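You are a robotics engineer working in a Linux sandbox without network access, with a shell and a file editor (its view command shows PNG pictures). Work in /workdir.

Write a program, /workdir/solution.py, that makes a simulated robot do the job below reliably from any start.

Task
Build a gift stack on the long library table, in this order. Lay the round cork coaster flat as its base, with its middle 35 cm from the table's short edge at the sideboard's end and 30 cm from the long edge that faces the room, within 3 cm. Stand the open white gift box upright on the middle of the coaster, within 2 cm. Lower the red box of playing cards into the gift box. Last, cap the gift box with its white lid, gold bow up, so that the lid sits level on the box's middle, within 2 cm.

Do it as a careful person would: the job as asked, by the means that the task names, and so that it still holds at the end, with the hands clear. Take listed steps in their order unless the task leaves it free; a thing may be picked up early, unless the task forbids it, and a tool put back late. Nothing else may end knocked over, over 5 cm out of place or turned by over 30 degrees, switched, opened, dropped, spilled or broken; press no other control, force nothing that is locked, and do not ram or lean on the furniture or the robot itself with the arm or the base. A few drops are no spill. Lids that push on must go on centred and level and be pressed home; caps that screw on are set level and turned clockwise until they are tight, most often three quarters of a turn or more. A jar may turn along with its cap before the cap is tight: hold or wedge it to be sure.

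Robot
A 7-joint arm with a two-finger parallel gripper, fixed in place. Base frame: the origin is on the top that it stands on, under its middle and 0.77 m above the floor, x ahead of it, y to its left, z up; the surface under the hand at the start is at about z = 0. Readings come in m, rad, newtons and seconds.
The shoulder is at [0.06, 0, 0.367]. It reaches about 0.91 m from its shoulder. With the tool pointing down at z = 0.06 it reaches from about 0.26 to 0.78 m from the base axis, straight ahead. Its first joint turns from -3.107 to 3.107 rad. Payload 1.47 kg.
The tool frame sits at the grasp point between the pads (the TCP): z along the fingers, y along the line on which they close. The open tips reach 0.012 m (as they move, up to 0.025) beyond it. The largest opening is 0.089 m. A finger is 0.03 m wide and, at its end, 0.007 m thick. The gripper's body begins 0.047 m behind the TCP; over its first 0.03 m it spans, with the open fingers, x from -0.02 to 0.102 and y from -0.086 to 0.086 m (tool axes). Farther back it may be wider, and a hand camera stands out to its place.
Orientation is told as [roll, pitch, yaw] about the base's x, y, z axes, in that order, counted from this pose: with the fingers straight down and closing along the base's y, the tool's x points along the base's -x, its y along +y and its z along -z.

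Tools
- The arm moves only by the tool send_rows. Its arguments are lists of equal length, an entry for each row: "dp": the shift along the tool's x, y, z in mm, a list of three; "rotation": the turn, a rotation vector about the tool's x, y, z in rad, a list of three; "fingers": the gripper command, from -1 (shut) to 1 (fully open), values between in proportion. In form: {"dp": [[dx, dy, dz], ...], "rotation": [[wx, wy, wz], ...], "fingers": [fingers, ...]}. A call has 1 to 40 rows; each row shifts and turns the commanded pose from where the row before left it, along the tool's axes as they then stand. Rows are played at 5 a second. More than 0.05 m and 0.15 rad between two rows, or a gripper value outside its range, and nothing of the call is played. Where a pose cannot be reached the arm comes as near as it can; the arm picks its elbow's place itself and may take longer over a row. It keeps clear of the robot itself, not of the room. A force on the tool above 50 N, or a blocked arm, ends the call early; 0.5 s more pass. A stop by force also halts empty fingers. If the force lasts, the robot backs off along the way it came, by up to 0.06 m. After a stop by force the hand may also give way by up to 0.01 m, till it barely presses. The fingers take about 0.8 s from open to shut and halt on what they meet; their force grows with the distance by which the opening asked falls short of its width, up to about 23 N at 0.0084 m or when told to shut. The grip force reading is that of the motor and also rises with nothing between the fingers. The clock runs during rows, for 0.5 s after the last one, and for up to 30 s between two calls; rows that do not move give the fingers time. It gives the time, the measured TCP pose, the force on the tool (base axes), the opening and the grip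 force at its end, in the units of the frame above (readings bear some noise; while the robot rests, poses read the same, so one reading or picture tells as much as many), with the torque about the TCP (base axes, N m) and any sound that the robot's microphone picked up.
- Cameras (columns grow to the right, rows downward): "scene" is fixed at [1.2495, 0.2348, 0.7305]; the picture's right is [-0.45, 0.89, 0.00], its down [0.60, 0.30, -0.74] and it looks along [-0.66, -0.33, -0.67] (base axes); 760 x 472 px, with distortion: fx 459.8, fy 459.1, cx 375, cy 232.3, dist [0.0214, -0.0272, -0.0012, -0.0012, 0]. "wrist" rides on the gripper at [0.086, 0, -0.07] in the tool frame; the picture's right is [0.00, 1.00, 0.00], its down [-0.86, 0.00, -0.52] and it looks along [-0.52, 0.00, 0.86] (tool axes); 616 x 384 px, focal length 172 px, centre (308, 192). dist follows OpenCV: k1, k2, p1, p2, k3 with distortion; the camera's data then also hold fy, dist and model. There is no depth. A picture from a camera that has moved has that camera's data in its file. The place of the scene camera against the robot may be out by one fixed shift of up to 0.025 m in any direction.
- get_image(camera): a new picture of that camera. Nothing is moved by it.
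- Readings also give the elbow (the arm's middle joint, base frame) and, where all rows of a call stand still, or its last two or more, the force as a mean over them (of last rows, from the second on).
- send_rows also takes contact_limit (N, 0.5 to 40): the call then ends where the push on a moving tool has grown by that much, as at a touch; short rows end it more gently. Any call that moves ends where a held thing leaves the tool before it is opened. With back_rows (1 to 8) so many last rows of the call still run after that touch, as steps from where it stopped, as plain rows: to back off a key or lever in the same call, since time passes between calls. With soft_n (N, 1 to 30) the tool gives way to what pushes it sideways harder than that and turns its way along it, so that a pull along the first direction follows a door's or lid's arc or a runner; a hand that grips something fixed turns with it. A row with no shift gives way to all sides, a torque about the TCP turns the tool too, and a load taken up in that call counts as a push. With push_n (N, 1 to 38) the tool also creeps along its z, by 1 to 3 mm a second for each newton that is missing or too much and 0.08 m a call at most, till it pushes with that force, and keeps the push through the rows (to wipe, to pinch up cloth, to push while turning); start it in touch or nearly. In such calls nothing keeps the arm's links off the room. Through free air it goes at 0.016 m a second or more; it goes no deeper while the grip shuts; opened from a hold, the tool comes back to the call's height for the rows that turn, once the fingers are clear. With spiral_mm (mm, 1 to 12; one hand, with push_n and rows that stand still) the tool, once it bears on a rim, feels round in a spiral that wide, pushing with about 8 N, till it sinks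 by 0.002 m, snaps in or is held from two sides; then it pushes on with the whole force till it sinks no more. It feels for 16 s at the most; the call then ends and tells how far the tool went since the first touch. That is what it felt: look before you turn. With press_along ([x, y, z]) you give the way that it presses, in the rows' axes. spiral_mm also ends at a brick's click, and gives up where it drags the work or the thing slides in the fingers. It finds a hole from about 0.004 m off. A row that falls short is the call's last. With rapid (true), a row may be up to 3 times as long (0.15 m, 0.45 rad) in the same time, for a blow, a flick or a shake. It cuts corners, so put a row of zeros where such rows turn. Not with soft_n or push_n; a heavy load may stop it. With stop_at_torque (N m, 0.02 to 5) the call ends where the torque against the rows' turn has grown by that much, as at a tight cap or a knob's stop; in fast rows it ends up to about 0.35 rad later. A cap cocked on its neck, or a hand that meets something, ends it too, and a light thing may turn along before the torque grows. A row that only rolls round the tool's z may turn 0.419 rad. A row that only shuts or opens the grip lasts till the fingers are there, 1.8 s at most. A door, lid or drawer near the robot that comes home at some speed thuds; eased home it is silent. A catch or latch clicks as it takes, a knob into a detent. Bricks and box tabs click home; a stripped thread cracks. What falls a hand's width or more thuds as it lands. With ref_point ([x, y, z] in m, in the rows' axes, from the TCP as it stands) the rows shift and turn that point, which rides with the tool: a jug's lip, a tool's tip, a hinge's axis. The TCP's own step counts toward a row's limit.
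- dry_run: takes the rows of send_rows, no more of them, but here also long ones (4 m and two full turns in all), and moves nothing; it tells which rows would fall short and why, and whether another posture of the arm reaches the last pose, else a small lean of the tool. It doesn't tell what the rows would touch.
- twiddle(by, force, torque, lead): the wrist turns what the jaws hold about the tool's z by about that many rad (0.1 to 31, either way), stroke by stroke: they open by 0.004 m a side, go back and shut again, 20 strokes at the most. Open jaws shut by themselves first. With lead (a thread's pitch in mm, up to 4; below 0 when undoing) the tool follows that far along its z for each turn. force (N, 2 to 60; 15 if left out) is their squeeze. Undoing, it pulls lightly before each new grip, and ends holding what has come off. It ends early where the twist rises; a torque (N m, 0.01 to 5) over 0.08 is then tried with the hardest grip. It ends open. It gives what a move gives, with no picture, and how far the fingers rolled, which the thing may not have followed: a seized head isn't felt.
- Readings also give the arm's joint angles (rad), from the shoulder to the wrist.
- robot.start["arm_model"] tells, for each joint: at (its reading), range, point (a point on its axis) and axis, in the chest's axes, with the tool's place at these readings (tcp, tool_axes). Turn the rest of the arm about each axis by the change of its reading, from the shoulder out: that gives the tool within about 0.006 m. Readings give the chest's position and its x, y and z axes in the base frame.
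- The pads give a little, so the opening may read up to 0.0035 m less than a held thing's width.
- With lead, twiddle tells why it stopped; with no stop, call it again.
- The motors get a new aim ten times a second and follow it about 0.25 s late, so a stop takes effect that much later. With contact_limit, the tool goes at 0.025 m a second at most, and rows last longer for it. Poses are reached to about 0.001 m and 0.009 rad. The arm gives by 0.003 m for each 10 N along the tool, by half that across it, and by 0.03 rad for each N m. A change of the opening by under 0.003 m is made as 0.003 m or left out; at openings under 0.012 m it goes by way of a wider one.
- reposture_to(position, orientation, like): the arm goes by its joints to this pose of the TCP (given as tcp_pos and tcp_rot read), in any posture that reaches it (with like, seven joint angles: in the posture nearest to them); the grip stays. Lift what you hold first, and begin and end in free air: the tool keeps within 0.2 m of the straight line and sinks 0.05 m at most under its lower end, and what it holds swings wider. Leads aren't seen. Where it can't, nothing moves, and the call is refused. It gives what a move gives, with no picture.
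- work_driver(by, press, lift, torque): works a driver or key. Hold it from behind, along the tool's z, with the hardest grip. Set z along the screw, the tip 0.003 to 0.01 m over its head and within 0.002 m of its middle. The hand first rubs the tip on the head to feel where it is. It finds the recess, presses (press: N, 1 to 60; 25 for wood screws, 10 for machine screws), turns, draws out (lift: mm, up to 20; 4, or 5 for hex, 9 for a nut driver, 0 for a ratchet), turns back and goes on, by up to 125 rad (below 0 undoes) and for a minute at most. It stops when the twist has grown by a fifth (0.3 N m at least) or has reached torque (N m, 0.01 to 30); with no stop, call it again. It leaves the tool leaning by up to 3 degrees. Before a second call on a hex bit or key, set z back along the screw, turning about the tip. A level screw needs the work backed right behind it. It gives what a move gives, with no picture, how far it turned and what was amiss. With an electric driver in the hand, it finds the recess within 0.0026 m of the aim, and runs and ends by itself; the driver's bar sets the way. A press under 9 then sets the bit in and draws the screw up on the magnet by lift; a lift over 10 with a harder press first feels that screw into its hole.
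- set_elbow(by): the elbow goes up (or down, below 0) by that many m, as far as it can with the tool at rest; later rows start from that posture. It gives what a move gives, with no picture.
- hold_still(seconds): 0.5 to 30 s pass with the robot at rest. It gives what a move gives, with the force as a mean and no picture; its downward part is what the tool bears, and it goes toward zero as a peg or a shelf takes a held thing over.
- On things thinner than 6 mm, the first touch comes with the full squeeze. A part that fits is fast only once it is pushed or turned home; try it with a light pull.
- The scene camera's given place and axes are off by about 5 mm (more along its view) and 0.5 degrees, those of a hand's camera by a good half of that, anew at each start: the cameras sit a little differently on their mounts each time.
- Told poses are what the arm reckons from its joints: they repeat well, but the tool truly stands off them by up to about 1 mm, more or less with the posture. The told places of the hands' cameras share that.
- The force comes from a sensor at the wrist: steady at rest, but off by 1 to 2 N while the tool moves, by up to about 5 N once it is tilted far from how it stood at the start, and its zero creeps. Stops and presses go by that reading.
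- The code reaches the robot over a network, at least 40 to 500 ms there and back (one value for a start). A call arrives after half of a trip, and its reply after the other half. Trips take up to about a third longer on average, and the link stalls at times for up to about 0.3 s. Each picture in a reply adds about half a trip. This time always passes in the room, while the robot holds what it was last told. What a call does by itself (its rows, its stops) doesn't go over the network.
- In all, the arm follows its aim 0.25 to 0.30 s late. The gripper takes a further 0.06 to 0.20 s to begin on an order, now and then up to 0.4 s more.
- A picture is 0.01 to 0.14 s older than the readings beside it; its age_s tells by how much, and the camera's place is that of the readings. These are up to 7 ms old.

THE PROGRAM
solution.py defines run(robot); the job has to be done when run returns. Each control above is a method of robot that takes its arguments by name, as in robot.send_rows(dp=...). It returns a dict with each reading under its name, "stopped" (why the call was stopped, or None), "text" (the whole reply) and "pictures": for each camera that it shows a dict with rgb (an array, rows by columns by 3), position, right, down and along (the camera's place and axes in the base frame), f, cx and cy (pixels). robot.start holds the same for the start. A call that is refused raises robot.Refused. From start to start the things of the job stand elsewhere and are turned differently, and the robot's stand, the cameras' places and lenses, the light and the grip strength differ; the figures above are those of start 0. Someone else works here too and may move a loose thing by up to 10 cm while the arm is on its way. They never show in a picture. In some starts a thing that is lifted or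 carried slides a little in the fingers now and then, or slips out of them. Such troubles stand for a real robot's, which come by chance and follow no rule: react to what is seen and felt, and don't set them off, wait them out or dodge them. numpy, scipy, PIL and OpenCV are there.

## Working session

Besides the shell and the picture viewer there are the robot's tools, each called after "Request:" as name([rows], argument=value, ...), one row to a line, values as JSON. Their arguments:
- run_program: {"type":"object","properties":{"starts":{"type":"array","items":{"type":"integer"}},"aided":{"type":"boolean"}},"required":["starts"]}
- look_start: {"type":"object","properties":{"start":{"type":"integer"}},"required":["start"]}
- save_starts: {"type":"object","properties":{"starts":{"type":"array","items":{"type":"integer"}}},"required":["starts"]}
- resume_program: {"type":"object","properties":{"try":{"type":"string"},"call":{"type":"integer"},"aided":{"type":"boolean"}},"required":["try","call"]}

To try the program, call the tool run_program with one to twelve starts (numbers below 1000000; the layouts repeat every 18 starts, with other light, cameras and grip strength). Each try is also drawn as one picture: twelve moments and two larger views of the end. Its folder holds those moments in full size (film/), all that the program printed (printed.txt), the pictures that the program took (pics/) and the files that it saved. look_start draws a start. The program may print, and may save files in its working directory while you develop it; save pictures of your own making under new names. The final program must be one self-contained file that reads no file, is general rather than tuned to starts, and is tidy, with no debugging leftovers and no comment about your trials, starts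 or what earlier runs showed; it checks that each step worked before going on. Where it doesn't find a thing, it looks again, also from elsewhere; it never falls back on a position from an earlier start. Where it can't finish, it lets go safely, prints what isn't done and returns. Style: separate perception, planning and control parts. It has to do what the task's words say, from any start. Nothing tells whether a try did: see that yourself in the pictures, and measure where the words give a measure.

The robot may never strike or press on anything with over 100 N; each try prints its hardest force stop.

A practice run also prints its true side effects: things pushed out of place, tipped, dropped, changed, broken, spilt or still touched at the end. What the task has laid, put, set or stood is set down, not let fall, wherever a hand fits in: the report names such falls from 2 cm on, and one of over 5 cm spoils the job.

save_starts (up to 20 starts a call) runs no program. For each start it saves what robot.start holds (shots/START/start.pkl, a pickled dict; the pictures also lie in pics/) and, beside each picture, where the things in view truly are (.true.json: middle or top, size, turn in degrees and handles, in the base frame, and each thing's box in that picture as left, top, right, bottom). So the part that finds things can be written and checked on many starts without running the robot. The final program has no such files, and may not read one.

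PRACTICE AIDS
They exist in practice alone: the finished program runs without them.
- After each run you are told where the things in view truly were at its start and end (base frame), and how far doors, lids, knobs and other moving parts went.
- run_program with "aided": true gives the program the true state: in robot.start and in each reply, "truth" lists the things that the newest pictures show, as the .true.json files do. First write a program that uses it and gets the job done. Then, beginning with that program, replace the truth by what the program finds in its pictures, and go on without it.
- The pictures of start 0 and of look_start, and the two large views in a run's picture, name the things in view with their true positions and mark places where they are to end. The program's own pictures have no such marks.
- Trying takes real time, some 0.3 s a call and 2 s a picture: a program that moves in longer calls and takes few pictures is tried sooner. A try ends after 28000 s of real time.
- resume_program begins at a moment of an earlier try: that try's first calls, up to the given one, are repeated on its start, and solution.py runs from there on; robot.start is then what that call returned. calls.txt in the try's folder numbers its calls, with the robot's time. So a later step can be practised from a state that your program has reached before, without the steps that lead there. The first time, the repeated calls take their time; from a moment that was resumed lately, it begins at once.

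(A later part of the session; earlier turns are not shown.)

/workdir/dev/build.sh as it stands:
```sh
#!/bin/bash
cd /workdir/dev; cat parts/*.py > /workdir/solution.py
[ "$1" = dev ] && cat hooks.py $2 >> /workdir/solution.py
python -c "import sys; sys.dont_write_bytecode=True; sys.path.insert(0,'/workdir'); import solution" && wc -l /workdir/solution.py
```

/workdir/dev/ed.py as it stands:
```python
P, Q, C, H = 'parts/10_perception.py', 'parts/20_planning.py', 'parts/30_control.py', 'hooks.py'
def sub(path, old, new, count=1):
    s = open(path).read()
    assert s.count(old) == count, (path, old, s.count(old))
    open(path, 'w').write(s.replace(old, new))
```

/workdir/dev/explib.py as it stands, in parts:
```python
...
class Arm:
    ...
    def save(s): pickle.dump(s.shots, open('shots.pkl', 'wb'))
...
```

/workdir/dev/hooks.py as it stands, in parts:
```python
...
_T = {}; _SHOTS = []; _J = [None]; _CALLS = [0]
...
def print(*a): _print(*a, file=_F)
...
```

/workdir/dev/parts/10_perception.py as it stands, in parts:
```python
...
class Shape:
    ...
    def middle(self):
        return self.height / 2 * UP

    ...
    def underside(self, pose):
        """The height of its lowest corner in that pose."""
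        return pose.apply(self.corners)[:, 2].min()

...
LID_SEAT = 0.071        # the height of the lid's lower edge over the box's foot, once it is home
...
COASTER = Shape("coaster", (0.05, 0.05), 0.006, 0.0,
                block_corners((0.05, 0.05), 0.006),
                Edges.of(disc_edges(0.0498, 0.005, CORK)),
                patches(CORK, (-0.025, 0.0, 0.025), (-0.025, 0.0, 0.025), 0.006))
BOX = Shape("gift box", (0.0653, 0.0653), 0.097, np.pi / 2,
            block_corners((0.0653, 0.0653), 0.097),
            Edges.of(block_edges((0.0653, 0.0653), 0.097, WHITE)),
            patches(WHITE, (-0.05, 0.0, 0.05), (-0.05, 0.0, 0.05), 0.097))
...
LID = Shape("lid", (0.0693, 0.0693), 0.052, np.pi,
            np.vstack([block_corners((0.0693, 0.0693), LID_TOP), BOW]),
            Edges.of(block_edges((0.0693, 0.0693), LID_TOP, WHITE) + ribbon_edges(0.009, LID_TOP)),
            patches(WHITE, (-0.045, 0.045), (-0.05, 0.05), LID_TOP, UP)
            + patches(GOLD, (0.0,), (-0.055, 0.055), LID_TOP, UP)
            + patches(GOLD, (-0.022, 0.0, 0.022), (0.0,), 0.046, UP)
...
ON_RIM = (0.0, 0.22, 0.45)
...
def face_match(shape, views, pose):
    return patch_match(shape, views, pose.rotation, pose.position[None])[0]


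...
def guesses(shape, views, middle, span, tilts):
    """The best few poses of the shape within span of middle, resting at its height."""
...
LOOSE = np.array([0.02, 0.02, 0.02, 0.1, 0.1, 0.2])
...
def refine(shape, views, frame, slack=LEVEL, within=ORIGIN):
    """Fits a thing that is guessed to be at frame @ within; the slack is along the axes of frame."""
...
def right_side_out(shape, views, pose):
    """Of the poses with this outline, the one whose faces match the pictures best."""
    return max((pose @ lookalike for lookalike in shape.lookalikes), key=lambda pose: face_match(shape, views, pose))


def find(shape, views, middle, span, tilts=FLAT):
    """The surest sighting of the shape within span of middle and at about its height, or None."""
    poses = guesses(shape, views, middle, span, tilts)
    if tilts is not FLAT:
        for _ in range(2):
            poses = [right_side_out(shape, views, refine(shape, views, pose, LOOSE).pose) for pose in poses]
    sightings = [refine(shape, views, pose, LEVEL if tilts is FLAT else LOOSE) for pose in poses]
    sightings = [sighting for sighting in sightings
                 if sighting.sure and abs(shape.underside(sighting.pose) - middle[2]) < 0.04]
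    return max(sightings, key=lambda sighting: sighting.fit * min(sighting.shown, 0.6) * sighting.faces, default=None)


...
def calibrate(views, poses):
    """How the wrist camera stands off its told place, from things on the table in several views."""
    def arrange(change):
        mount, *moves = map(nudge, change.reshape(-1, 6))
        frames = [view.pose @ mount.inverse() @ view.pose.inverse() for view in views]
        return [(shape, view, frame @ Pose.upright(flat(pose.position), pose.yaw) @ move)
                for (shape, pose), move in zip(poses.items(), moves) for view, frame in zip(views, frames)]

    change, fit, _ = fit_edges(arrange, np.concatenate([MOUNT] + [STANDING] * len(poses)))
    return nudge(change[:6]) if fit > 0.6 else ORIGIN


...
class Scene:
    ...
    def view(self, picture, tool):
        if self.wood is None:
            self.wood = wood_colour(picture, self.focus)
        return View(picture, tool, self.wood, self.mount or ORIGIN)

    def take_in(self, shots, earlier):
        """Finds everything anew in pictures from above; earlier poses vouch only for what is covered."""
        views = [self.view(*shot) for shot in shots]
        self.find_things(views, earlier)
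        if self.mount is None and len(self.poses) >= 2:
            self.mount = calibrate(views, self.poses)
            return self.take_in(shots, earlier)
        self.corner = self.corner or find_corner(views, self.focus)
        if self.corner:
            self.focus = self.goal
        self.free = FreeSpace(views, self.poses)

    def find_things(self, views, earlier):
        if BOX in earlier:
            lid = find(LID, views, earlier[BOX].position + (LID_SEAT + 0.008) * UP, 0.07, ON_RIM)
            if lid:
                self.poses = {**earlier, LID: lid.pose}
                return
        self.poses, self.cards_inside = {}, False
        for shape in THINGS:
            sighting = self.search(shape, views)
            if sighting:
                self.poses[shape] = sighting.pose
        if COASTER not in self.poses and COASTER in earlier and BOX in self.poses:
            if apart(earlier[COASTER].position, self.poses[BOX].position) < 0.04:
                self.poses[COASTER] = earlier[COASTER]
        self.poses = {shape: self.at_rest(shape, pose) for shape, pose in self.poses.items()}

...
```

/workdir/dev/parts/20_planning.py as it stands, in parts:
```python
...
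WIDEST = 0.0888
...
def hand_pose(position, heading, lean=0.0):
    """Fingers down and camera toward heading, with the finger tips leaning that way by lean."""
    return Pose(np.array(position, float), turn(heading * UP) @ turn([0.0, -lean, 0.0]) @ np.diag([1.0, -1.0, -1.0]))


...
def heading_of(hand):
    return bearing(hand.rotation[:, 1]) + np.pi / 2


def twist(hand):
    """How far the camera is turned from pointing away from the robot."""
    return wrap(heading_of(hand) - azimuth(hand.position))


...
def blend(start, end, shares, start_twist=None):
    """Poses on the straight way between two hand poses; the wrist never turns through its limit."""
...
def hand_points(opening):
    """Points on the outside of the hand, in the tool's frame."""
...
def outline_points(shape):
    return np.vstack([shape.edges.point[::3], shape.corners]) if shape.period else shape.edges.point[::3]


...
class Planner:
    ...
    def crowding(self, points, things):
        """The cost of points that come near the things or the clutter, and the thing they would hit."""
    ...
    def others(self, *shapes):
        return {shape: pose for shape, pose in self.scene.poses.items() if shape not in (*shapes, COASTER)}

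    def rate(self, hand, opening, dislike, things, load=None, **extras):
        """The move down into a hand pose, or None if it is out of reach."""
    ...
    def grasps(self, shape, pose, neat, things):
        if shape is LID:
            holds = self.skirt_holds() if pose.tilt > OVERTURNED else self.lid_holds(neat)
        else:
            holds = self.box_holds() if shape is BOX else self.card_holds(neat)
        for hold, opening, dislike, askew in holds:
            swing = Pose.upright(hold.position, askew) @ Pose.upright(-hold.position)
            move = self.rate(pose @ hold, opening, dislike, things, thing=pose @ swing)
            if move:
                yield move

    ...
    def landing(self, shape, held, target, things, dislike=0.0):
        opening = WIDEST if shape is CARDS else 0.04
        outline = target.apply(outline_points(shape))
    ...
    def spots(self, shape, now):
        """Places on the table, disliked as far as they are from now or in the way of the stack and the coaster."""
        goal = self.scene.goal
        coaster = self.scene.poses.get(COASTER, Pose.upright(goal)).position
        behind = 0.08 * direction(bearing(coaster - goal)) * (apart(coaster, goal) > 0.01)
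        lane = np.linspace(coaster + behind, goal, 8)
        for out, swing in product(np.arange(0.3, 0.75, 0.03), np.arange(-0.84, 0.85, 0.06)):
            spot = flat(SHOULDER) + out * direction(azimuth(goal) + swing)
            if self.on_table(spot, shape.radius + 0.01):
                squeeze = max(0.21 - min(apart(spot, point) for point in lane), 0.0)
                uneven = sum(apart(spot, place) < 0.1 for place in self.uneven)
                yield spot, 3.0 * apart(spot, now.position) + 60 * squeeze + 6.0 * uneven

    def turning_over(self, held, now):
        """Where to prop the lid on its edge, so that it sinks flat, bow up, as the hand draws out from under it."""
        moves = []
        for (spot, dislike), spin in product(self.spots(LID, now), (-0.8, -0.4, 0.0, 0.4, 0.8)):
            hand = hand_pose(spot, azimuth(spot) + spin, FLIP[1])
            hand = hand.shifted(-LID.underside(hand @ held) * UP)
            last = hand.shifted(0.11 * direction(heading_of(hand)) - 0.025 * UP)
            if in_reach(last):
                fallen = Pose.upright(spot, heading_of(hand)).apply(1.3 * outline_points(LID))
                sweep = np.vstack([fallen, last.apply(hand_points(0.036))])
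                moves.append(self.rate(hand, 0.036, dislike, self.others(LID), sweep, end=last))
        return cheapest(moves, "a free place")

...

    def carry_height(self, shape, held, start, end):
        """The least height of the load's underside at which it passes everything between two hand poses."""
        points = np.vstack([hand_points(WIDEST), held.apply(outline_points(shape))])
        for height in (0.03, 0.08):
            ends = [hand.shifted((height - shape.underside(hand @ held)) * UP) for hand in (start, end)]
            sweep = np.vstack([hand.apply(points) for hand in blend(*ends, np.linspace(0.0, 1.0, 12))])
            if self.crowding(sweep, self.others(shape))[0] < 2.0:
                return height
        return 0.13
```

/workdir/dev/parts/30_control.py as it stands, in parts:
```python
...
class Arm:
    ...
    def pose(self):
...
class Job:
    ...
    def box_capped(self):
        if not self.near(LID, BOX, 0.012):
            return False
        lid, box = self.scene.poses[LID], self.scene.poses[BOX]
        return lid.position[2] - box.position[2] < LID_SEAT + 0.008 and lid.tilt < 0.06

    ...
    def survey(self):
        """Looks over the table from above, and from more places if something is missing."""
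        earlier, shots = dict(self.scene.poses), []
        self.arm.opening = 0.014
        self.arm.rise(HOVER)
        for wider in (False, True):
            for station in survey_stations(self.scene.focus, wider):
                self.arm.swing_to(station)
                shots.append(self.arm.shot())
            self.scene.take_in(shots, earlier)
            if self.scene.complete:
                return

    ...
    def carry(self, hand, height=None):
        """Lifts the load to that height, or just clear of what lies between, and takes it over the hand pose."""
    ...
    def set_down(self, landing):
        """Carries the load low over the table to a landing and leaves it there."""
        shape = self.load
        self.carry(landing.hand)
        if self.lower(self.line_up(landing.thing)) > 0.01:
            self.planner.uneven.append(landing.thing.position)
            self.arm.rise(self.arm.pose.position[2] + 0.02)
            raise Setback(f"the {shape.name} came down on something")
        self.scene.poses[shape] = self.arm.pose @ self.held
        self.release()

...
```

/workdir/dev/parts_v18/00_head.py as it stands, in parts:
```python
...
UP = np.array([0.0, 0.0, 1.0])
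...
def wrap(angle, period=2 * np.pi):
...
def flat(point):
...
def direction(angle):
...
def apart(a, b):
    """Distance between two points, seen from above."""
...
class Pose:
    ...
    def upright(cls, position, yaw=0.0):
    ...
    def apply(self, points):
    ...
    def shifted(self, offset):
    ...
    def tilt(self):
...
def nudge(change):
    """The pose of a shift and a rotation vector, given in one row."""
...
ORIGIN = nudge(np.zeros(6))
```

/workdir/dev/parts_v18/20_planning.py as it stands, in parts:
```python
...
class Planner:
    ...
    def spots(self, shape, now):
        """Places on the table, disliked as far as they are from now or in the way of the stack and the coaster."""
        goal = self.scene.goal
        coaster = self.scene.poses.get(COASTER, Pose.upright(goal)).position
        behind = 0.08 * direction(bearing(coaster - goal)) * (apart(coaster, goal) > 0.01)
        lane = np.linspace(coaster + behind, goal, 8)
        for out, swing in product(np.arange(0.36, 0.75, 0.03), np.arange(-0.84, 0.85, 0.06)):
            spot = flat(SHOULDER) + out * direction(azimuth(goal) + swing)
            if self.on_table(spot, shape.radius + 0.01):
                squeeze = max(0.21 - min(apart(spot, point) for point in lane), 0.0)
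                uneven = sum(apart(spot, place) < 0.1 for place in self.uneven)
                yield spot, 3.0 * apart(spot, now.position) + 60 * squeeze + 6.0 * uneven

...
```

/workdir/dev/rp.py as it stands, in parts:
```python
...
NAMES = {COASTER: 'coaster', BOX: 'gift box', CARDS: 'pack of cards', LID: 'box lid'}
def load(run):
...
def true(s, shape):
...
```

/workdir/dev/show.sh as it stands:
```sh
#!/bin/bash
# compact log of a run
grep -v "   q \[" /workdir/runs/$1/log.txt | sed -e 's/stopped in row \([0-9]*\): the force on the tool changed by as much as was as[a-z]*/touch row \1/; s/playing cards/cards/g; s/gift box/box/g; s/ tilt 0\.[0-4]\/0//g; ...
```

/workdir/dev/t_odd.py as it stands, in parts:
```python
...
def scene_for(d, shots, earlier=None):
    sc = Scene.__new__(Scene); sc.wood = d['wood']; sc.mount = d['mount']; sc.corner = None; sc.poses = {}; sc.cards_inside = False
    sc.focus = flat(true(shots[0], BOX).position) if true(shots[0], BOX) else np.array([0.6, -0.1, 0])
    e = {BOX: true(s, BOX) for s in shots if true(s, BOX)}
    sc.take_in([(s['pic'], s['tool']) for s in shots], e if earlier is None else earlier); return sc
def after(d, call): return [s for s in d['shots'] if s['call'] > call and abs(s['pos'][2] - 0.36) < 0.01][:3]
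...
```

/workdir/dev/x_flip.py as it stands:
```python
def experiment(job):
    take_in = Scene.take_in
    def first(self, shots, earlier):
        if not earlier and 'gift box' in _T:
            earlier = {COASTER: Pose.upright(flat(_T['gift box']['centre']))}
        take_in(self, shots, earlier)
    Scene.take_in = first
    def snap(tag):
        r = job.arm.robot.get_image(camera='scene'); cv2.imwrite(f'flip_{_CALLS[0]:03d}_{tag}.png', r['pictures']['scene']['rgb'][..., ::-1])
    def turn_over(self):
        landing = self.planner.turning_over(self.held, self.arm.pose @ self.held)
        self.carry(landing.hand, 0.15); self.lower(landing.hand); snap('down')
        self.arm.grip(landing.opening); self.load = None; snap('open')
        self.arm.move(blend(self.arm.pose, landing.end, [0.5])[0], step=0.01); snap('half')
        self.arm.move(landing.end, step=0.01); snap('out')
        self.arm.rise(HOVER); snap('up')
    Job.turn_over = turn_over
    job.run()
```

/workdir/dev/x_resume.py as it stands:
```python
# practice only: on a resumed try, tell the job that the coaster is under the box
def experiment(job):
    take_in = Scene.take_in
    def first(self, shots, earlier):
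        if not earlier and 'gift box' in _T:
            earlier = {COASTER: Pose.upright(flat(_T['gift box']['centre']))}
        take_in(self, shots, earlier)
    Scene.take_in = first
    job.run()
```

View /workdir/dev/v1.png

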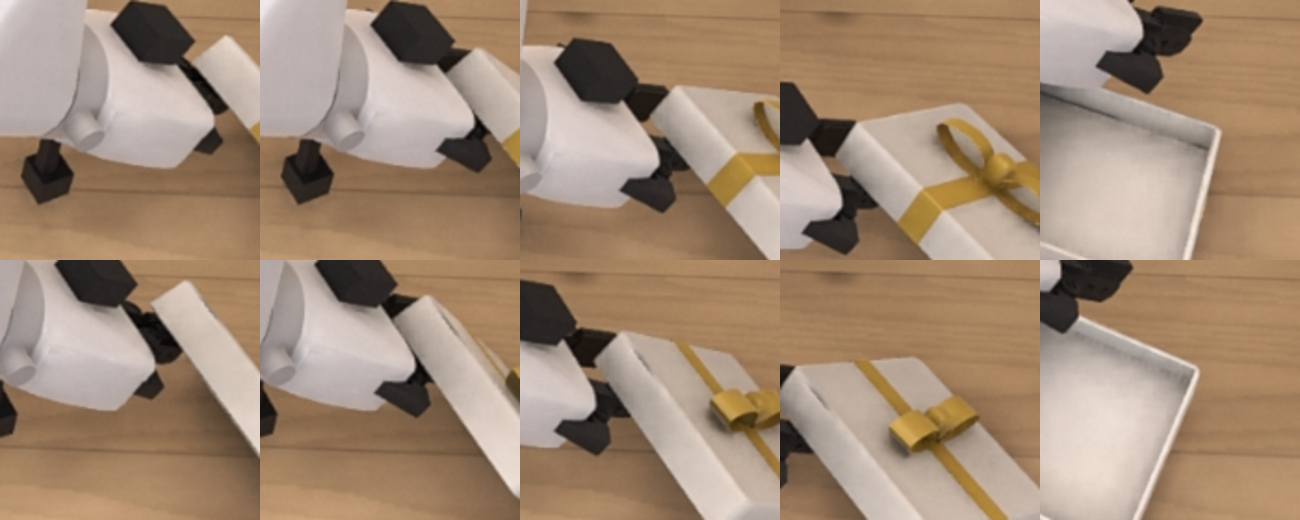

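```bash
cd /workdir/dev; python - <<'E'
from ed import *
sub(Q, """            last = hand.shifted(0.11 * direction(heading_of(hand)) - 0.025 * UP)
""", """            last = hand_pose(spot + 0.15 * direction(heading_of(hand)) + 0.035 * UP, heading_of(hand))
""")
sub(Q, "if self.crowding(sweep, self.others(shape))[0] < 2.0:", "if sweep[:, 2].min() > 0.01 and self.crowding(sweep, self.others(shape))[0] < 2.0:")
sub(Q, "for out, swing in product(np.arange(0.3, 0.75, 0.03)", "for out, swing in product(np.arange(0.36, 0.75, 0.03)")
sub(C, "self.carry(landing.hand, 0.15)", "self.carry(landing.hand)")
sub('x_flip.py', "self.carry(landing.hand, 0.15)", "self.carry(landing.hand)")
sub('x_flip.py', "def experiment(job):", "ROUNDS = 8\ndef experiment(job):")
E
./build.sh dev x_flip.py;  sed -n '147p' ../runs/017_start53/calls.txt; sed -n '120p' ../runs/017_start47/calls.txt
```

```text
1582 /workdir/solution.py
147 306.4 s get_image
120 245.4 s get_image
```

Request:
resume_program(try="017_start48", call=192, aided=true)

```text
start 48: the program ran to its end; ended at 1046 s after 263 calls; force stops 0; side effects: none; picture: runs/021_start48/film.png
truly, at the start (base frame, m): coaster middle [0.55, 0.14, 0.003], turned 0.0 degrees; left part of the library table top [0.67, -0.15, 0.0], turned 0.0 degrees; gift box middle [0.845, -0.006, 0.049], turned 11.0 degrees; pack of cards middle [0.663, -0.163, 0.01], turned 168.0 degrees; box lid middle [0.811, -0.297, 0.026], turned 174.0 degrees
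truly, at the end (base frame, m): left part of the library table top [0.67, -0.15, 0.0], turned 0.0 degrees; gift box middle [0.607, -0.049, 0.055], turned 0.0 degrees; box lid middle [0.606, -0.05, 0.103], turned 0.0 degrees
truly, parts that move: radio tuning knob turns from 0 (shut) to 270 (open) degrees: 0 at the start, 0 to 0 on the way, 0 at the end; radio volume knob turns from 0 (shut) to 270 (open) degrees: 0 at the start, 0 to 0 on the way, 0 at the end; spray bottle trigger turns from 0 (shut) to 20 (open) degrees: -0 at the start, -0 to -0 on the way, -0 at the end
Setback: the hand met something on its way down.
Setback: the hand met something on its way down.
Not done: the cards are not in the gift box.
```

```bash
cd /workdir/dev; ./show.sh 021_start48 190 | grep -E "SURVEY|stop|plan (turn|grasp|park|onto|push)|lowered|Setb|hooked" | sed -e 's/| coaster err.*| inside/| C | inside/; s/the commanded pose is//; s/stopped in //; s/the held thing left the tool;/LEFT/; s/ F \[.*//; s/ goal .*//' | head -50
```

```text
[400s #10] SURVEY box err [0.8 2.2 -0.5] -0.8d | lid err [2.4 4.2 3.9] 1.2d tilt 169.9/160 | coaster at [605. -49. 0.] yaw 0.0 tilt 0.0 | inside True
[400s #10] plan grasp lid cost 4.33 at [651.2 -339.5 72.4] twist 0.74 lean 1.23 open 36 
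[442s #14] stop touch row 18 z 0.1319
Setback: the hand met something on its way down.
[459s #25] SURVEY box err [0.3 0.6 -0.5] 1.0d | lid err [3.6 -1.9 -2.8] -89.5d tilt 163.3/160 | coaster at [605. -49. 0.] yaw 0.0 tilt 0.0 | inside True
[459s #25] plan grasp lid cost 12.69 at [623.4 -212.8 35.3] twist 0.58 lean 1.15 open 36 
[510s #36] plan turn over cost 1.27 at [464.5 113. 72.6] twist 0.00 lean -1.00 open 36 
[527s #39] stop touch row 30 z 0.0838
[527s #39] lowered lid above 11.2
[604s #73] SURVEY box err [2.2 1.1 -6.5] -0.1d | lid err [2.2 2.3 -0.7] 0.2d tilt 49.1/49 | inside True
[604s #73] plan grasp box cost 0.01 at [582.4 66.7 89.] twist 0.24 lean 0.00 open 40 
[651s #84] plan parking cost 0.50 at [685.6 198. 82.5] twist 0.05 lean -0.00 open 40 
[660s #89] stop touch row 8 z 0.0839
[660s #89] lowered box above 2.3
[680s #102] SURVEY box err [-0.9 0.2 -0.5] -0.1d | lid err [1.9 1. 0.6] 0.5d tilt 56.7/56 | C | inside True
[680s #102] plan push cost 6.74 at [539.5 1.5 28.2] twist -0.40 lean -0.45 open 55 to [644.8 -42.1 28.2]
[728s #109] stop touch row 6 z 0.0615
Setback: the hand met something on its way down.
[746s #120] SURVEY box err [-0.2 0.4 -0.5] -0.3d | lid err [1.3 2.3 -3.] -1.2d tilt 0.0/2 | C | inside True
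[746s #120] plan push cost 12.07 at [620.1 41.2 25.8] twist 1.10 lean 0.15 open 55 blocker lid to [576.5 -64.1 25.8]
[746s #120] plan grasp lid cost 0.01 at [480.3 54.3 56.3] twist 0.23 lean 0.00 open 46 
[774s #131] plan parking cost 0.71 at [402.7 -116. 54.] twist 0.00 lean -0.03 open 40 
[786s #139] stop touch row 6 z 0.0561
[786s #139] lowered lid above 3.7
[806s #152] SURVEY box err [0.3 0.6 -0.5] -0.3d | lid err [0.1 1.8 -0.] -0.2d | C | inside True
[806s #152] plan push cost 1.43 at [570.5 40.9 25.8] twist -1.29 lean -0.15 open 55 to [585.2 2.1 25.8]
[856s #173] SURVEY box err [-0.1 0.5 -0.5] -0.2d | lid err [-0.7 1.6 0.] -0.1d | C | inside True
[856s #173] plan grasp box cost 0.00 at [683.3 198.5 89.] twist 0.04 lean 0.00 open 40 
[856s #173] plan onto coaster cost 0.08 at [606.3 17.5 95.] twist -0.03 lean 0.00 open 40 
[856s #173] plan grasp box cost 0.00 at [683.3 198.5 89.] twist 0.04 lean 0.00 open 40 
[882s #184] plan onto coaster cost 0.07 at [605.1 15.6 93.7] twist -0.02 lean 0.00 open 40 
[891s #189] stop touch row 8 z 0.0950
[891s #189] lowered box above 0.7
[911s #202] SURVEY box err [1.3 1.6 -0.5] 1.3d | lid err [-0.6 1.9 -0.] 0.2d | C | inside True
[911s #202] plan grasp lid cost 0.00 at [398.4 -114.1 56.3] twist 0.01 lean 0.00 open 46 
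[934s #208] plan grasp lid cost 0.02 at [430.2 -63.7 56.3] twist -0.19 lean 0.00 open 46 
[974s #232] hooked True
[976s #233] stop touch row 10 z 0.1376
[976s #233] lowered lid above 0.1
[978s #234] stop touch row 6 z 0.1375
[1045s #262] SURVEY box err [-0.9 1.8 -0.5] -0.2d | C | inside False
```

```bash
cd /workdir/dev; cat > t_cap.py <<'E'
from t_odd import *
d = load('021_start48'); shots = after(d, 236)
views = [view(d, s) for s in shots]; box = true(shots[0], BOX); T = true(shots[0], LID)
print([s['call'] for s in shots], T.position * 1000, box.position * 1000)
e = lambda p: f"{(p.position - T.position) * 1000} {np.degrees(p.tilt):.0f} yaw {np.degrees(wrap(p.yaw - T.yaw, np.pi)):.0f}"
s = refine(LID, views, T, LOOSE); print('truth', e(s.pose), s.fit, s.shown, s.faces, [round(face_match(LID, views, T @ l), 2) for l in LID.lookalikes])
for g in guesses(LID, views, box.position + (LID_SEAT + 0.008) * UP, 0.07, ON_RIM):
    p = g
    for _ in range(2): p = right_side_out(LID, views, refine(LID, views, p, LOOSE).pose)
    s = refine(LID, views, p, LOOSE); print(e(g), '->', e(s.pose), 'fit %.2f shown %.2f faces %.2f' % (s.fit, s.shown, s.faces))
E
python t_cap.py; ./show.sh 021_start48 190 | sed -n '/#39\] lowered/,/#73\]/p' | grep -v swung; ./show.sh 021_start48 190 | tail -14 | grep -v swung
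```

```text
[241, 244, 247] [606. -50.  77.] [607.  -49.    6.5]
truth [ 3.9  2.3 -0.7] 2 yaw -0 0.5849056603773585 0.7361111111111112 0.9492628140440524 [np.float64(0.94), np.float64(0.31), np.float64(0.74), np.float64(0.31)]
[3.  3.  8.5] 0 yaw 0 -> [3.5 2.7 0.4] 1 yaw -0 fit 0.56 shown 0.73 faces 0.95
[ -9.  -33.   23.6] 13 yaw -15 -> [ -3.  -35.6  28.6] 170 yaw -2 fit 0.00 shown 0.73 faces 0.47
[27.  27.  29.9] 13 yaw -31 -> [17.  25.1 49.3] 168 yaw -28 fit 0.13 shown 0.70 faces 0.54
[-21.  -21.   38.6] 26 yaw -15 -> [-2.6  3.2  9.4] 12 yaw 1 fit 0.59 shown 0.73 faces 0.83
[ -9.  -69.   51.1] 26 yaw 3 -> [ -0.5 -73.3  22.6] 29 yaw -4 fit 0.00 shown 0.65 faces 0.36
[ -9.  -33.   38.6] 26 yaw -0 -> [ -0.4 -23.2   1.7] 24 yaw -89 fit 0.32 shown 0.69 faces 0.60
[ 27.  -21.   38.6] 26 yaw 30 -> [ 3.4 -0.7  1.4] 15 yaw 1 fit 0.63 shown 0.72 faces 0.87
[-21.   51.   38.6] 26 yaw 45 -> [-7.6 47.9 53.7] 149 yaw 46 fit 0.21 shown 0.77 faces 0.60
[527s #39] lowered lid above 11.2
[604s #73] SURVEY box err [2.2 1.1 -6.5] -0.1d | lid err [2.2 2.3 -0.7] 0.2d tilt 49.1/49 | inside True goal [4.1 2.3 0.] shots 19
[976s #233] stop touch row 10 z 0.1376 F [-0.1, -0.3, 0.4] M [0.02, -0.09, 0.0] gap 0.0179
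[976s #233] lowered lid above 0.1
[978s #234] stop touch row 6 z 0.1375 F [0.0, -0.3, 0.5] M [0.05, -0.02, -0.01] gap 0.0179
[1045s #262] SURVEY box err [-0.9 1.8 -0.5] -0.2d | coaster err [2.3 0.7 -0.] 0.0d | lid err [2.6 2. -0.6] -0.3d tilt 0.8/0 | inside False goal [4.1 2.3 0.] shots 72
Not done: the cards are not in the box.
cpu 648 clock 1045.3 mount [0. 0. 0.]
```

```bash
cd /workdir/runs/021_start48; python - <<'E'
from PIL import Image
import glob
fs = sorted(glob.glob('flip_*.png'))[:5]; print(fs)
out = Image.new('RGB', (5*270, 270))
for i, f in enumerate(fs): out.paste(Image.open(f).crop((330, 200, 600, 470)), (i*270, 0))
out.save('/workdir/dev/v1.png')
E
```

```text
['flip_040_down.png', 'flip_042_open.png', 'flip_044_half.png', 'flip_046_out.png', 'flip_048_up.png']
```

View /workdir/dev/v1.png

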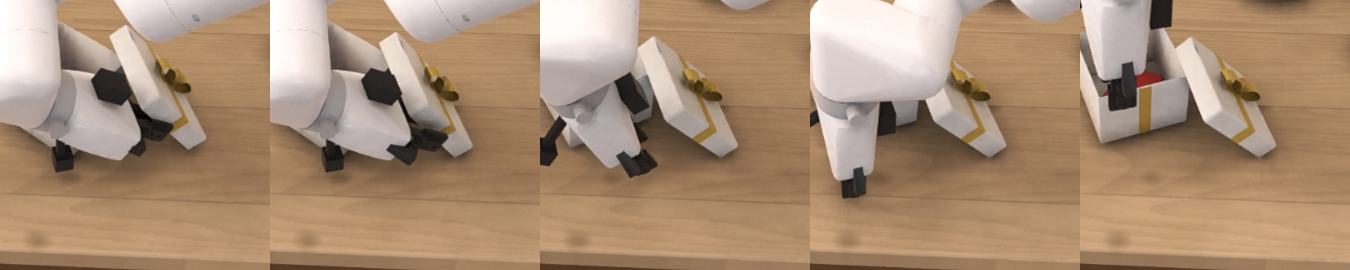

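```bash
cd /workdir/dev; python - <<'E'
from rp import *
d = load('021_start48'); last = None
for s in d['shots']:
    t = {t['name']: t['centre'][:2] for t in s['truth']}
    now = (t.get('gift box') or (last and last[0]), t.get('box lid') or (last and last[1]))
    if now != last: print(s['call'], now, end='; ')
    last = now
E
python - <<'E'
from ed import *
sub(Q, """            hand = hand.shifted(-LID.underside(hand @ held) * UP)
            last = hand_pose(spot + 0.15 * direction(heading_of(hand)) + 0.035 * UP, heading_of(hand))
""", """            hand = hand.shifted(spot - flat((hand @ held).position) - LID.underside(hand @ held) * UP)
            last = hand_pose(flat(hand.position) + 0.15 * direction(heading_of(hand)) + 0.035 * UP, heading_of(hand))
""")
sub(Q, "fallen = Pose.upright(spot, heading_of(hand)).apply(1.3 * outline_points(LID))", "fallen = Pose.upright(spot, heading_of(hand)).apply(1.5 * outline_points(LID))")
sub(P, """    \"\"\"How the wrist camera stands off its told place, from things on the table in several views.\"\"\"""",
       """    \"\"\"How the wrist camera stands off its told place, from things that lie flat on the table; None if unclear.\"\"\"""")
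sub(P, "return nudge(change[:6]) if fit > 0.6 else ORIGIN", "return nudge(change[:6]) if fit > 0.6 else None")
sub(P, """        \"\"\"Finds everything anew in pictures from above; earlier poses vouch only for what is covered.\"\"\"
        views = [self.view(*shot) for shot in shots]
        self.find_things(views, earlier)
        if self.mount is None and len(self.poses) >= 2:
            self.mount = calibrate(views, self.poses)
            return self.take_in(shots, earlier)
""", """        \"\"\"Finds everything anew in pictures from above; the earlier scene vouches only for what is covered.\"\"\"
        views = [self.view(*shot) for shot in shots]
        self.find_things(views, earlier)
        lying = {shape: pose for shape, pose in self.poses.items() if pose.tilt < 0.02 and pose.position[2] < 0.003}
        if self.mount is None and len(lying) >= 2:
            self.mount = calibrate(views, lying)
            if self.mount:
                return self.take_in(shots, earlier)
""")
sub(P, """        if BOX in earlier:
            lid = find(LID, views, earlier[BOX].position + (LID_SEAT + 0.008) * UP, 0.07, ON_RIM)
            if lid:
                self.poses = {**earlier, LID: lid.pose}
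                return
""", """        box, coaster = earlier.poses.get(BOX), earlier.poses.get(COASTER)
        lid = box and earlier.cards_inside and find(LID, views, box.position + (LID_SEAT + 0.008) * UP, 0.07, ON_RIM)
        if lid:
            self.poses, self.cards_inside = {**earlier.poses, LID: lid.pose}, True
            return
""")
sub(P, """        if COASTER not in self.poses and COASTER in earlier and BOX in self.poses:
            if apart(earlier[COASTER].position, self.poses[BOX].position) < 0.04:
                self.poses[COASTER] = earlier[COASTER]
""", """        if coaster and BOX in self.poses and apart(coaster.position, self.poses[BOX].position) < 0.04:
            self.poses.setdefault(COASTER, coaster)
""")
sub(C, "earlier, shots = dict(self.scene.poses), []", "earlier, shots = copy.copy(self.scene), []")
for f in ('x_flip.py', 'x_resume.py'):
    sub(f, """        if not earlier and 'gift box' in _T:
            earlier = {COASTER: Pose.upright(flat(_T['gift box']['centre']))}
""", """        if not earlier.poses and 'gift box' in _T:
            earlier.poses = {COASTER: Pose.upright(flat(_T['gift box']['centre']))}
""")
sub('t_odd.py', "e if earlier is None else earlier)", "type('E', (), dict(poses=e, cards_inside=False)))")
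E
grep -n "take_in" t_*.py | cut -c1-170; ./build.sh dev x_drop.py
```

```text
t_odd.py:8:    sc.take_in([(s['pic'], s['tool']) for s in shots], type('E', (), dict(poses=e, cards_inside=False))); return sc
t_plan.py:5:    sc.focus = np.array([0.6, -0.1, 0]); sc.take_in([(s['pic'], s['tool']) for s in shots], {}); return sc
1579 /workdir/solution.pyTraceback (most recent call last):
  File "<stdin>", line 4, in <module>
KeyError: 'centre'
```

```bash
cd /workdir/dev; python - <<'E'
from rp import *
d = load('021_start48'); last = None
for s in d['shots']:
    t = {t['name']: t['centre'][:2] for t in s['truth'] if 'centre' in t}
    now = (t.get('gift box') or (last and last[0]), t.get('box lid') or (last and last[1]))
    if now != last and s['call'] < 80: print(s['call'], now, end='; ')
    last = now
E
sed -i 's/for s in shots\], {}); return sc/for s in shots], type("E", (), dict(poses={}, cards_inside=False))); return sc/' t_plan.py
```

```text
4 ([0.605, -0.049], [0.663, -0.277]); 36 ([0.605, -0.049], [0.662, -0.275]); 52 ([0.603, 0.006], [0.458, 0.041]); 
```

Request:
run_program(starts=[45,50,51,52], aided=true)

```text
start 45: the program ran to its end; ended at 448 s after 197 calls; force stops 0; side effects: card deck was dropped, not set down; picture: runs/022_start45/film.png
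truly, at the start (base frame, m): coaster middle [0.454, -0.066, 0.003], turned -87.0 degrees; left part of the library table top [0.62, -0.25, 0.0], turned 0.0 degrees; gift box middle [0.792, -0.102, 0.049], turned 86.0 degrees; pack of cards middle [0.388, -0.185, 0.01], turned 86.0 degrees; box lid middle [0.713, -0.292, 0.026], turned 50.0 degrees
truly, at the end (base frame, m): left part of the library table top [0.62, -0.25, 0.0], turned 0.0 degrees; gift box middle [0.549, -0.144, 0.055], turned -30.0 degrees; box lid middle [0.549, -0.144, 0.103], turned -30.0 degrees
truly, parts that move: spray bottle trigger turns from 0 (shut) to 20 (open) degrees: -0 at the start, -0 to -0 on the way, -0 at the end; radio tuning knob turns from 0 (shut) to 270 (open) degrees: 0 at the start, 0 to 0 on the way, 0 at the end; radio volume knob turns from 0 (shut) to 270 (open) degrees: 0 at the start, 0 to 0 on the way, 0 at the end
Setback: dropped.
Setback: dropped.
The gift stack is built.

start 50: the program ran to its end; ended at 618 s after 258 calls; force stops 0; side effects: none; picture: runs/022_start50/film.png
truly, at the start (base frame, m): coaster middle [0.388, 0.08, 0.003], turned 22.0 degrees; left part of the library table top [0.62, -0.25, 0.0], turned 0.0 degrees; gift box middle [0.779, -0.115, 0.049], turned -73.0 degrees; pack of cards middle [0.492, -0.336, 0.01], turned 158.0 degrees; box lid middle [0.687, -0.332, 0.026], turned -98.0 degrees; jar candle middle [0.15, -0.21, 0.045], turned 180.0 degrees; water bowl middle [0.3, -0.39, 0.034], turned 180.0 degrees
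truly, at the end (base frame, m): left part of the library table top [0.62, -0.25, 0.0], turned 0.0 degrees; gift box middle [0.551, -0.145, 0.055], turned -90.0 degrees; box lid middle [0.551, -0.146, 0.103], turned 180.0 degrees
truly, parts that move: spray bottle trigger turns from 0 (shut) to 20 (open) degrees: -0 at the start, -0 to -0 on the way, -0 at the end; radio tuning knob turns from 0 (shut) to 270 (open) degrees: 0 at the start, 0 to 0 on the way, 0 at the end; radio volume knob turns from 0 (shut) to 270 (open) degrees: 0 at the start, 0 to 0 on the way, 0 at the end
Setback: dropped.
Setback: dropped.
The gift stack is built.

start 51: the program ran to its end; ended at 724 s after 298 calls; force stops 0; side effects: none; picture: runs/022_start51/film.png
truly, at the start (base frame, m): coaster middle [0.426, 0.51, 0.003], turned 153.0 degrees; left part of the library table top [0.615, 0.261, 0.0], turned 45.0 degrees; gift box middle [0.608, 0.428, 0.049], turned -115.0 degrees; pack of cards middle [0.436, 0.102, 0.01], turned 48.0 degrees; box lid middle [0.828, 0.271, 0.026], turned 64.0 degrees; spray bottle trigger middle [0.7, -0.132, 0.225], turned to -0.0 degrees (shut 0.0, open 20.0); water bowl middle [0.488, -0.064, 0.034], turned -135.0 degrees; pillar candle middle [0.361, -0.191, 0.06], turned -135.0 degrees; spray bottle middle [0.665, -0.142, 0.135], turned -165.0 degrees; jar candle middle [0.255, -0.042, 0.045], turned -135.0 degrees; succulent middle [0.523, -0.255, 0.053], turned -135.0 degrees; glass vase middle [0.396, -0.368, 0.11], turned -135.0 degrees; door key middle [0.226, -0.155, 0.001], turned 75.0 degrees; bud vase middle [0.247, -0.262, 0.075], turned -135.0 degrees; radio tuning knob middle [0.774, 0.071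, 0.056], turned to 0.0 degrees (shut 0.0, open 270.0)
truly, at the end (base frame, m): left part of the library table top [0.615, 0.261, 0.0], turned 45.0 degrees; gift box middle [0.496, 0.286, 0.055], turned -135.0 degrees; box lid middle [0.497, 0.287, 0.103], turned -135.0 degrees
truly, parts that move: spray bottle trigger turns from 0 (shut) to 20 (open) degrees: -0 at the start, -0 to -0 on the way, -0 at the end; radio tuning knob turns from 0 (shut) to 270 (open) degrees: 0 at the start, 0 to 0 on the way, 0 at the end; radio volume knob turns from 0 (shut) to 270 (open) degrees: 0 at the start, 0 to 0 on the way, 0 at the end
Setback: dropped.
Setback: dropped.
The gift stack is built.

start 52: the program ran to its end; ended at 1265 s after 569 calls; force stops 0; side effects: none; picture: runs/022_start52/film.png
truly, at the start (base frame, m): coaster middle [0.437, 0.41, 0.003], turned 15.0 degrees; left part of the library table top [0.615, 0.261, 0.0], turned 45.0 degrees; gift box middle [0.566, 0.583, 0.049], turned 98.0 degrees; pack of cards middle [0.649, 0.083, 0.01], turned -152.0 degrees; box lid middle [0.829, 0.346, 0.026], turned 22.0 degrees; spray bottle trigger middle [0.7, -0.132, 0.225], turned to -0.0 degrees (shut 0.0, open 20.0); water bowl middle [0.488, -0.064, 0.034], turned -135.0 degrees; pillar candle middle [0.361, -0.191, 0.06], turned -135.0 degrees; jar candle middle [0.255, -0.042, 0.045], turned -135.0 degrees; spray bottle middle [0.665, -0.142, 0.135], turned -165.0 degrees; succulent middle [0.523, -0.255, 0.053], turned -135.0 degrees; door key middle [0.226, -0.155, 0.001], turned 75.0 degrees; bud vase middle [0.247, -0.262, 0.075], turned -135.0 degrees
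truly, at the end (base frame, m): left part of the library table top [0.615, 0.261, 0.0], turned 45.0 degrees; gift box middle [0.501, 0.276, 0.055], turned 14.0 degrees; box lid middle [0.501, 0.276, 0.103], turned -166.0 degrees
truly, parts that move: spray bottle trigger turns from 0 (shut) to 20 (open) degrees: -0 at the start, -0 to -0 on the way, -0 at the end; radio tuning knob turns from 0 (shut) to 270 (open) degrees: 0 at the start, 0 to 0 on the way, 0 at the end; radio volume knob turns from 0 (shut) to 270 (open) degrees: 0 at the start, 0 to 0 on the way, 0 at the end
Setback: dropped.
Setback: dropped.
Setback: the lid is hemmed in.
Setback: the lid is hemmed in.
Setback: the lid is hemmed in.
Setback: the lid is hemmed in.
Setback: the lid is hemmed in.
Setback: the lid is hemmed in.
Setback: the lid is hemmed in.
Setback: the lid is hemmed in.
Setback: the lid is hemmed in.
The gift stack is built.
```

```bash
cd /workdir/dev; for s in 52 51 50; do echo == $s; ./show.sh 022_start$s 170 | awk '/DROPPED lid/{f=1} f' | grep -E "NOW|SURVEY|stop|plan (turn|grasp|park|onto|push|topple)|lowered|Setb|hooked" | sed -e 's/| coaster err.*| inside/| C | inside/; s/SURVEY box err[^|]*|/S/; s/ F \[.*//; s/ goal .*//' | head -$([ $s = 52 ] && echo 22 || echo 12); done
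```

```text
== 52
[424s #178] NOW {'centre': [0.567, 0.192, 0.07], 'yaw': 44.0, 'tilt': 50, 'foot_top_z': [0.0, 0.14]} box [0.5 0.3 0.]
Setback: dropped.
[447s #190] S lid err [-1.3 0.7 0.7] -0.6d tilt 49.4/50 | C | inside True
[447s #190] plan grasp lid cost 2.37 at [583.5 174. 92.8] twist -1.75 lean -0.25 open 70 askew 0.42
[538s #216] hooked True
[540s #217] stop touch row 8 z 0.1352
[540s #217] lowered lid above 4.0
[542s #218] stop touch row 5 z 0.1351
[567s #231] S C | inside True
[567s #231] plan grasp box cost 12.43 at [370.7 251.8 89.] twist 1.07 lean 0.00 open 40 blocker lid 
[567s #231] plan onto coaster cost 21.13 at [467.3 334.1 95.] twist -0.16 lean 0.00 open 40 blocker lid
[567s #231] plan grasp lid cost 0.90 at [433.4 265.7 133.4] twist 1.28 lean 0.00 open 46 
[586s #242] plan parking cost 0.91 at [260.1 301.2 56.7] twist 0.91 lean 0.00 open 40 
[606s #250] stop touch row 7 z 0.0553
[606s #250] lowered lid above 1.2
[660s #278] S C | inside True
[660s #278] plan grasp box cost 15.14 at [421.7 326.3 89.] twist -0.55 lean 0.00 open 40 blocker lid 
[660s #278] plan onto coaster cost 10.72 at [560.8 295.4 95.] twist -1.84 lean 0.00 open 40 blocker lid
[660s #278] plan grasp lid cost 16.24 at [494.7 302.3 104.4] twist -1.98 lean 1.17 open 36 blocker box 
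[660s #278] plan grasp box cost 15.14 at [421.7 326.3 89.] twist -0.55 lean 0.00 open 40 blocker lid 
Setback: the lid is hemmed in.
[706s #302] S C | inside True
== 51
[450s #188] NOW {'centre': [0.647, 0.13, 0.026], 'yaw': 52.0, 'tilt': 179, 'foot_top_z': [-0.002, 0.054]} box [0.5 0.3 0.]
Setback: dropped.
[472s #200] S lid err [-0.4 1.1 4.2] -0.9d tilt 178.0/180 | C | inside True
[472s #200] plan grasp lid cost 8.60 at [578.7 154.4 65.6] twist 0.60 lean 1.18 open 36 
[525s #211] plan turn over cost 1.57 at [209.6 359.4 72.5] twist -0.18 lean -1.00 open 36 
[545s #215] stop touch row 10 z 0.0706
[545s #215] lowered lid above -1.9
[575s #228] S lid err [0.2 2.6 0.] 0.1d | C | inside True
[575s #228] plan grasp box cost 0.33 at [519.2 239. 95.] twist 0.29 lean 0.00 open 40 
[575s #228] plan onto coaster cost 0.40 at [544.1 240.2 95.] twist 0.32 lean 0.00 open 40 
[575s #228] plan grasp box cost 0.33 at [519.2 239. 95.] twist 0.29 lean 0.00 open 40 
[602s #239] plan onto coaster cost 0.41 at [542.3 241.5 95.8] twist 0.32 lean 0.00 open 40 
== 50
[345s #146] NOW {'centre': [0.564, -0.351, 0.026], 'yaw': 2.0, 'tilt': 179, 'foot_top_z': [-0.001, 0.053]} box [0.6 -0.1 0.]
Setback: dropped.
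[366s #158] S lid err [1.8 0.6 -2.6] 88.5d tilt 172.5/180 | C | inside True
[366s #158] plan grasp lid cost 2.94 at [539.8 -278. 47.9] twist 0.53 lean 1.16 open 36 
[402s #160] plan grasp lid cost 2.26 at [538.6 -280.3 59.6] twist 0.56 lean 1.18 open 36 
[422s #171] plan turn over cost 1.36 at [408.7 95.6 71.8] twist 0.21 lean -1.00 open 36 
[441s #175] stop touch row 11 z 0.0697
[441s #175] lowered lid above -2.1
[470s #188] S lid err [0.7 2.7 0.] 0.1d | C | inside True
[470s #188] plan grasp box cost 0.20 at [537.1 -66. 95.] twist 0.10 lean 0.15 open 40 
[470s #188] plan onto coaster cost 0.21 at [550.7 -76.1 95.] twist 0.15 lean 0.15 open 40 
[470s #188] plan grasp box cost 0.20 at [537.1 -66. 95.] twist 0.10 lean 0.15 open 40 
```

```bash
cd /workdir/dev; cat > t_track.py <<'E'
from rp import *
for run in sys.argv[1:]:
    d = load(run); last = {}; out = []
    for s in d['shots']:
        for t in s['truth'] or []:
            if t['name'] in NAMES.values() and 'centre' in t:
                p = np.array(t['centre']); o = last.get(t['name'])
                if t['name'] in ('gift box', 'coaster') and o is not None and np.linalg.norm(p - o) > 0.004: out.append(f"#{s['call']} {t['name'][-3:]} {(p * 1000).round().astype(int).tolist()}")
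                last[t['name']] = p
    print(run, '; '.join(out))
E
python t_track.py 022_start50 022_start51 022_start52 022_start45;  ./show.sh 022_start52 150 | sed -n '/#190\] plan/,/#216/p'; sed -n '/#190\] plan/,/#211/p' ../runs/022_start52/log.txt | grep "q \[" | sed -e 's/q \[[^]]*\]//'
```

```text
022_start50 #26 ter [549, -142, 3]; #43 box [779, -113, 72]; #46 box [549, -142, 78]; #56 box [549, -142, 55]; #182 box [533, -132, 55]; #199 box [532, -130, 80]; #202 box [548, -143, 128]; #212 box [548, -143, 55]
022_start51 #17 ter [384, 465, 3]; #34 ter [497, 284, 3]; #51 box [610, 427, 74]; #54 box [497, 285, 80]; #64 box [498, 286, 55]; #222 box [474, 283, 55]; #239 box [476, 281, 79]; #242 box [496, 285, 129]; #252 box [496, 286, 55]
022_start52 #24 ter [499, 279, 3]; #41 box [566, 580, 74]; #43 box [501, 279, 76]; #55 box [500, 278, 55]; #202 ter [482, 272, 3]; #202 box [436, 264, 55]; #460 box [435, 266, 79]; #462 box [422, 479, 82]; #472 box [422, 479, 49]; #493 ter [498, 278, 3]; #510 box [423, 479, 74]; #513 box [499, 278, 130]; #523 box [500, 277, 55]
022_start45 #24 ter [546, -146, 3]; #77 box [792, -103, 74]; #80 box [548, -146, 181]; #92 box [548, -146, 55]; #191 box [549, -144, 55]
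[447s #190] plan grasp lid cost 2.37 at [583.5 174. 92.8] twist -1.75 lean -0.25 open 70 askew 0.42
[489s #193] follow lid err [-2.1 1.6 0.6] -0.2d tilt 49.5/50 
[496s #196] follow lid err [-2.3 1.9 -1.5] -0.5d tilt 50.4/50 
[501s #199] follow lid err [-1.9 1. -1.1] 0.4d tilt 50.4/50 
[506s #202] hold lid err [-1.9 0.2 1.9] -0.1d tilt 38.5/38 in hand [-6.9 3.7 58.8] gap 0.0179
[506s #202] plan beside cost 1.28 at [634.1 121.5 58.4] twist 0.45 lean -0.07 open 40 
[517s #206] follow box err [-2.6 -0.4 -6.5] -0.4d 
[522s #208] hold lid err [0. -2.1 -1.6] 0.0d tilt 1.8/2 in hand [-9.2 -1.1 60.7] gap 0.0179
[524s #210] hold lid err [-0.1 -1.9 -1.6] 0.5d tilt 0.5/1 in hand [-9.2 -0.7 60.9] gap 0.0179
[538s #216] hooked True
```

```bash
cd /workdir/dev; python - <<'E'
from ed import *
sub(P, """    sightings = [sighting for sighting in sightings
                 if sighting.sure and abs(shape.underside(sighting.pose) - middle[2]) < 0.04]
""", """    sightings = [sighting for sighting in sightings if sighting.sure and sighting.pose.tilt < max(tilts) + 0.3
                 and abs(shape.underside(sighting.pose) - middle[2]) < 0.04]
""")
sub(Q, """            move = self.rate(pose @ hold, opening, dislike, things, thing=pose @ swing)
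""", """            dislike += 8.0 * abs(askew) * (pose.tilt > 0.1)     # turning it would shove what it leans on
            move = self.rate(pose @ hold, opening, dislike, things, thing=pose @ swing)
""")
s = open(Q).read(); a = s.index('    def carry_height')
s = s[:a] + '''    def carry_height(self, shape, held, start, end):
        """The least height of the load's underside at which it passes everything between two hand poses."""
        points = np.vstack([hand_points(WIDEST), held.apply(outline_points(shape))])
        ends = [hand.shifted(-shape.underside(hand @ held) * UP) for hand in (start, end)]
        sweep = np.vstack([hand.apply(points) for hand in blend(*ends, np.linspace(0.0, 1.0, 12))])
        dip = max(-sweep[:, 2].min(), 0.0)
        for clearance in (0.03, 0.08):
            if self.crowding(sweep + (dip + clearance) * UP, self.others(shape))[0] < 2.0:
                return dip + clearance
        return dip + 0.13

'''
open(Q, 'w').write(s)
E
cat > t_false.py <<'E'
# false "lid on the rim" sightings of the open box, and misses of the real one, over all logged surveys
from t_odd import *
def work(run):
    d = load(run); S = [s for s in d['shots'] if abs(s['pos'][2] - 0.36) < 0.01]; out = []
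    groups = [g for g in (S[i:i+3] for i in range(len(S) - 2)) if g[2]['call'] - g[0]['call'] <= 6 and abs(g[0]['rot'][2, 0] - np.sin(0.5)) < 0.05 and abs(twist(g[1]['tool']) + 1.5) < 0.1]
    for g in groups[-4:]:
        T = {t['name']: t for s in g for t in s['truth'] or [] if 'centre' in t}
        if 'gift box' not in T or T['gift box']['centre'][2] < 0.052: continue
        box = flat(T['gift box']['centre']) + 0.006 * UP; on = 'box lid' in T and T['box lid']['centre'][2] > 0.095
        lid = find(LID, [view(d, s) for s in g], box + (LID_SEAT + 0.008) * UP, 0.07, ON_RIM)
        if on and lid: out.append(f"ok({(lid.pose.position[2] - 0.077) * 1000:.0f},{np.degrees(lid.pose.tilt):.1f},{lid.fit:.2f})")
        elif on: out.append('MISSED')
        elif lid: out.append(f"FALSE#{g[0]['call']}({lid.fit:.2f},{lid.faces:.2f},{np.degrees(lid.pose.tilt):.0f},z{lid.pose.position[2]:.3f}; true tilt {T.get('box lid', {}).get('tilt')})")
        else: out.append('-')
    return run[-2:] + ' ' + ' '.join(out)
import os
runs = [r for r in sorted(os.listdir('/workdir/runs')) if r[:3] in sys.argv[1:]]
for r in Pool(2).imap(work, runs): print(r, flush=True)
E
time python t_false.py 015 018 022
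```

```text
36 - - - ok(-0,1.4,0.73)
37 - - - ok(-0,3.9,0.85)
38 - - - ok(0,0.7,0.75)
39 - - ok(0,0.6,0.80)
40 - - - -
41 - - - ok(1,2.2,0.87)
42 - - ok(-0,0.9,0.75)
43 - - - ok(0,0.6,0.78)
44 
45 - - - ok(-1,1.6,0.83)
47 - - - ok(0,0.5,0.83)
48 - - - ok(-1,0.7,0.85)
50 - - - ok(-0,0.4,0.87)
51 - - - -
52 - - - -
45 - - - ok(-1,2.3,0.81)
50 - - - ok(0,0.3,0.85)
51 - - - ok(-1,1.6,0.75)
52 - ok(-0,0.4,0.77)
real	0m24.351s
user	0m46.192s
sys	0m1.115s
```

```bash
cd /workdir/dev; python - <<'E'
from ed import *
sub(C, "lid.tilt < 0.06", "lid.tilt < 0.12")
E
./build.sh dev; cp -r parts parts_v23
```

```text
1565 /workdir/solution.py
```

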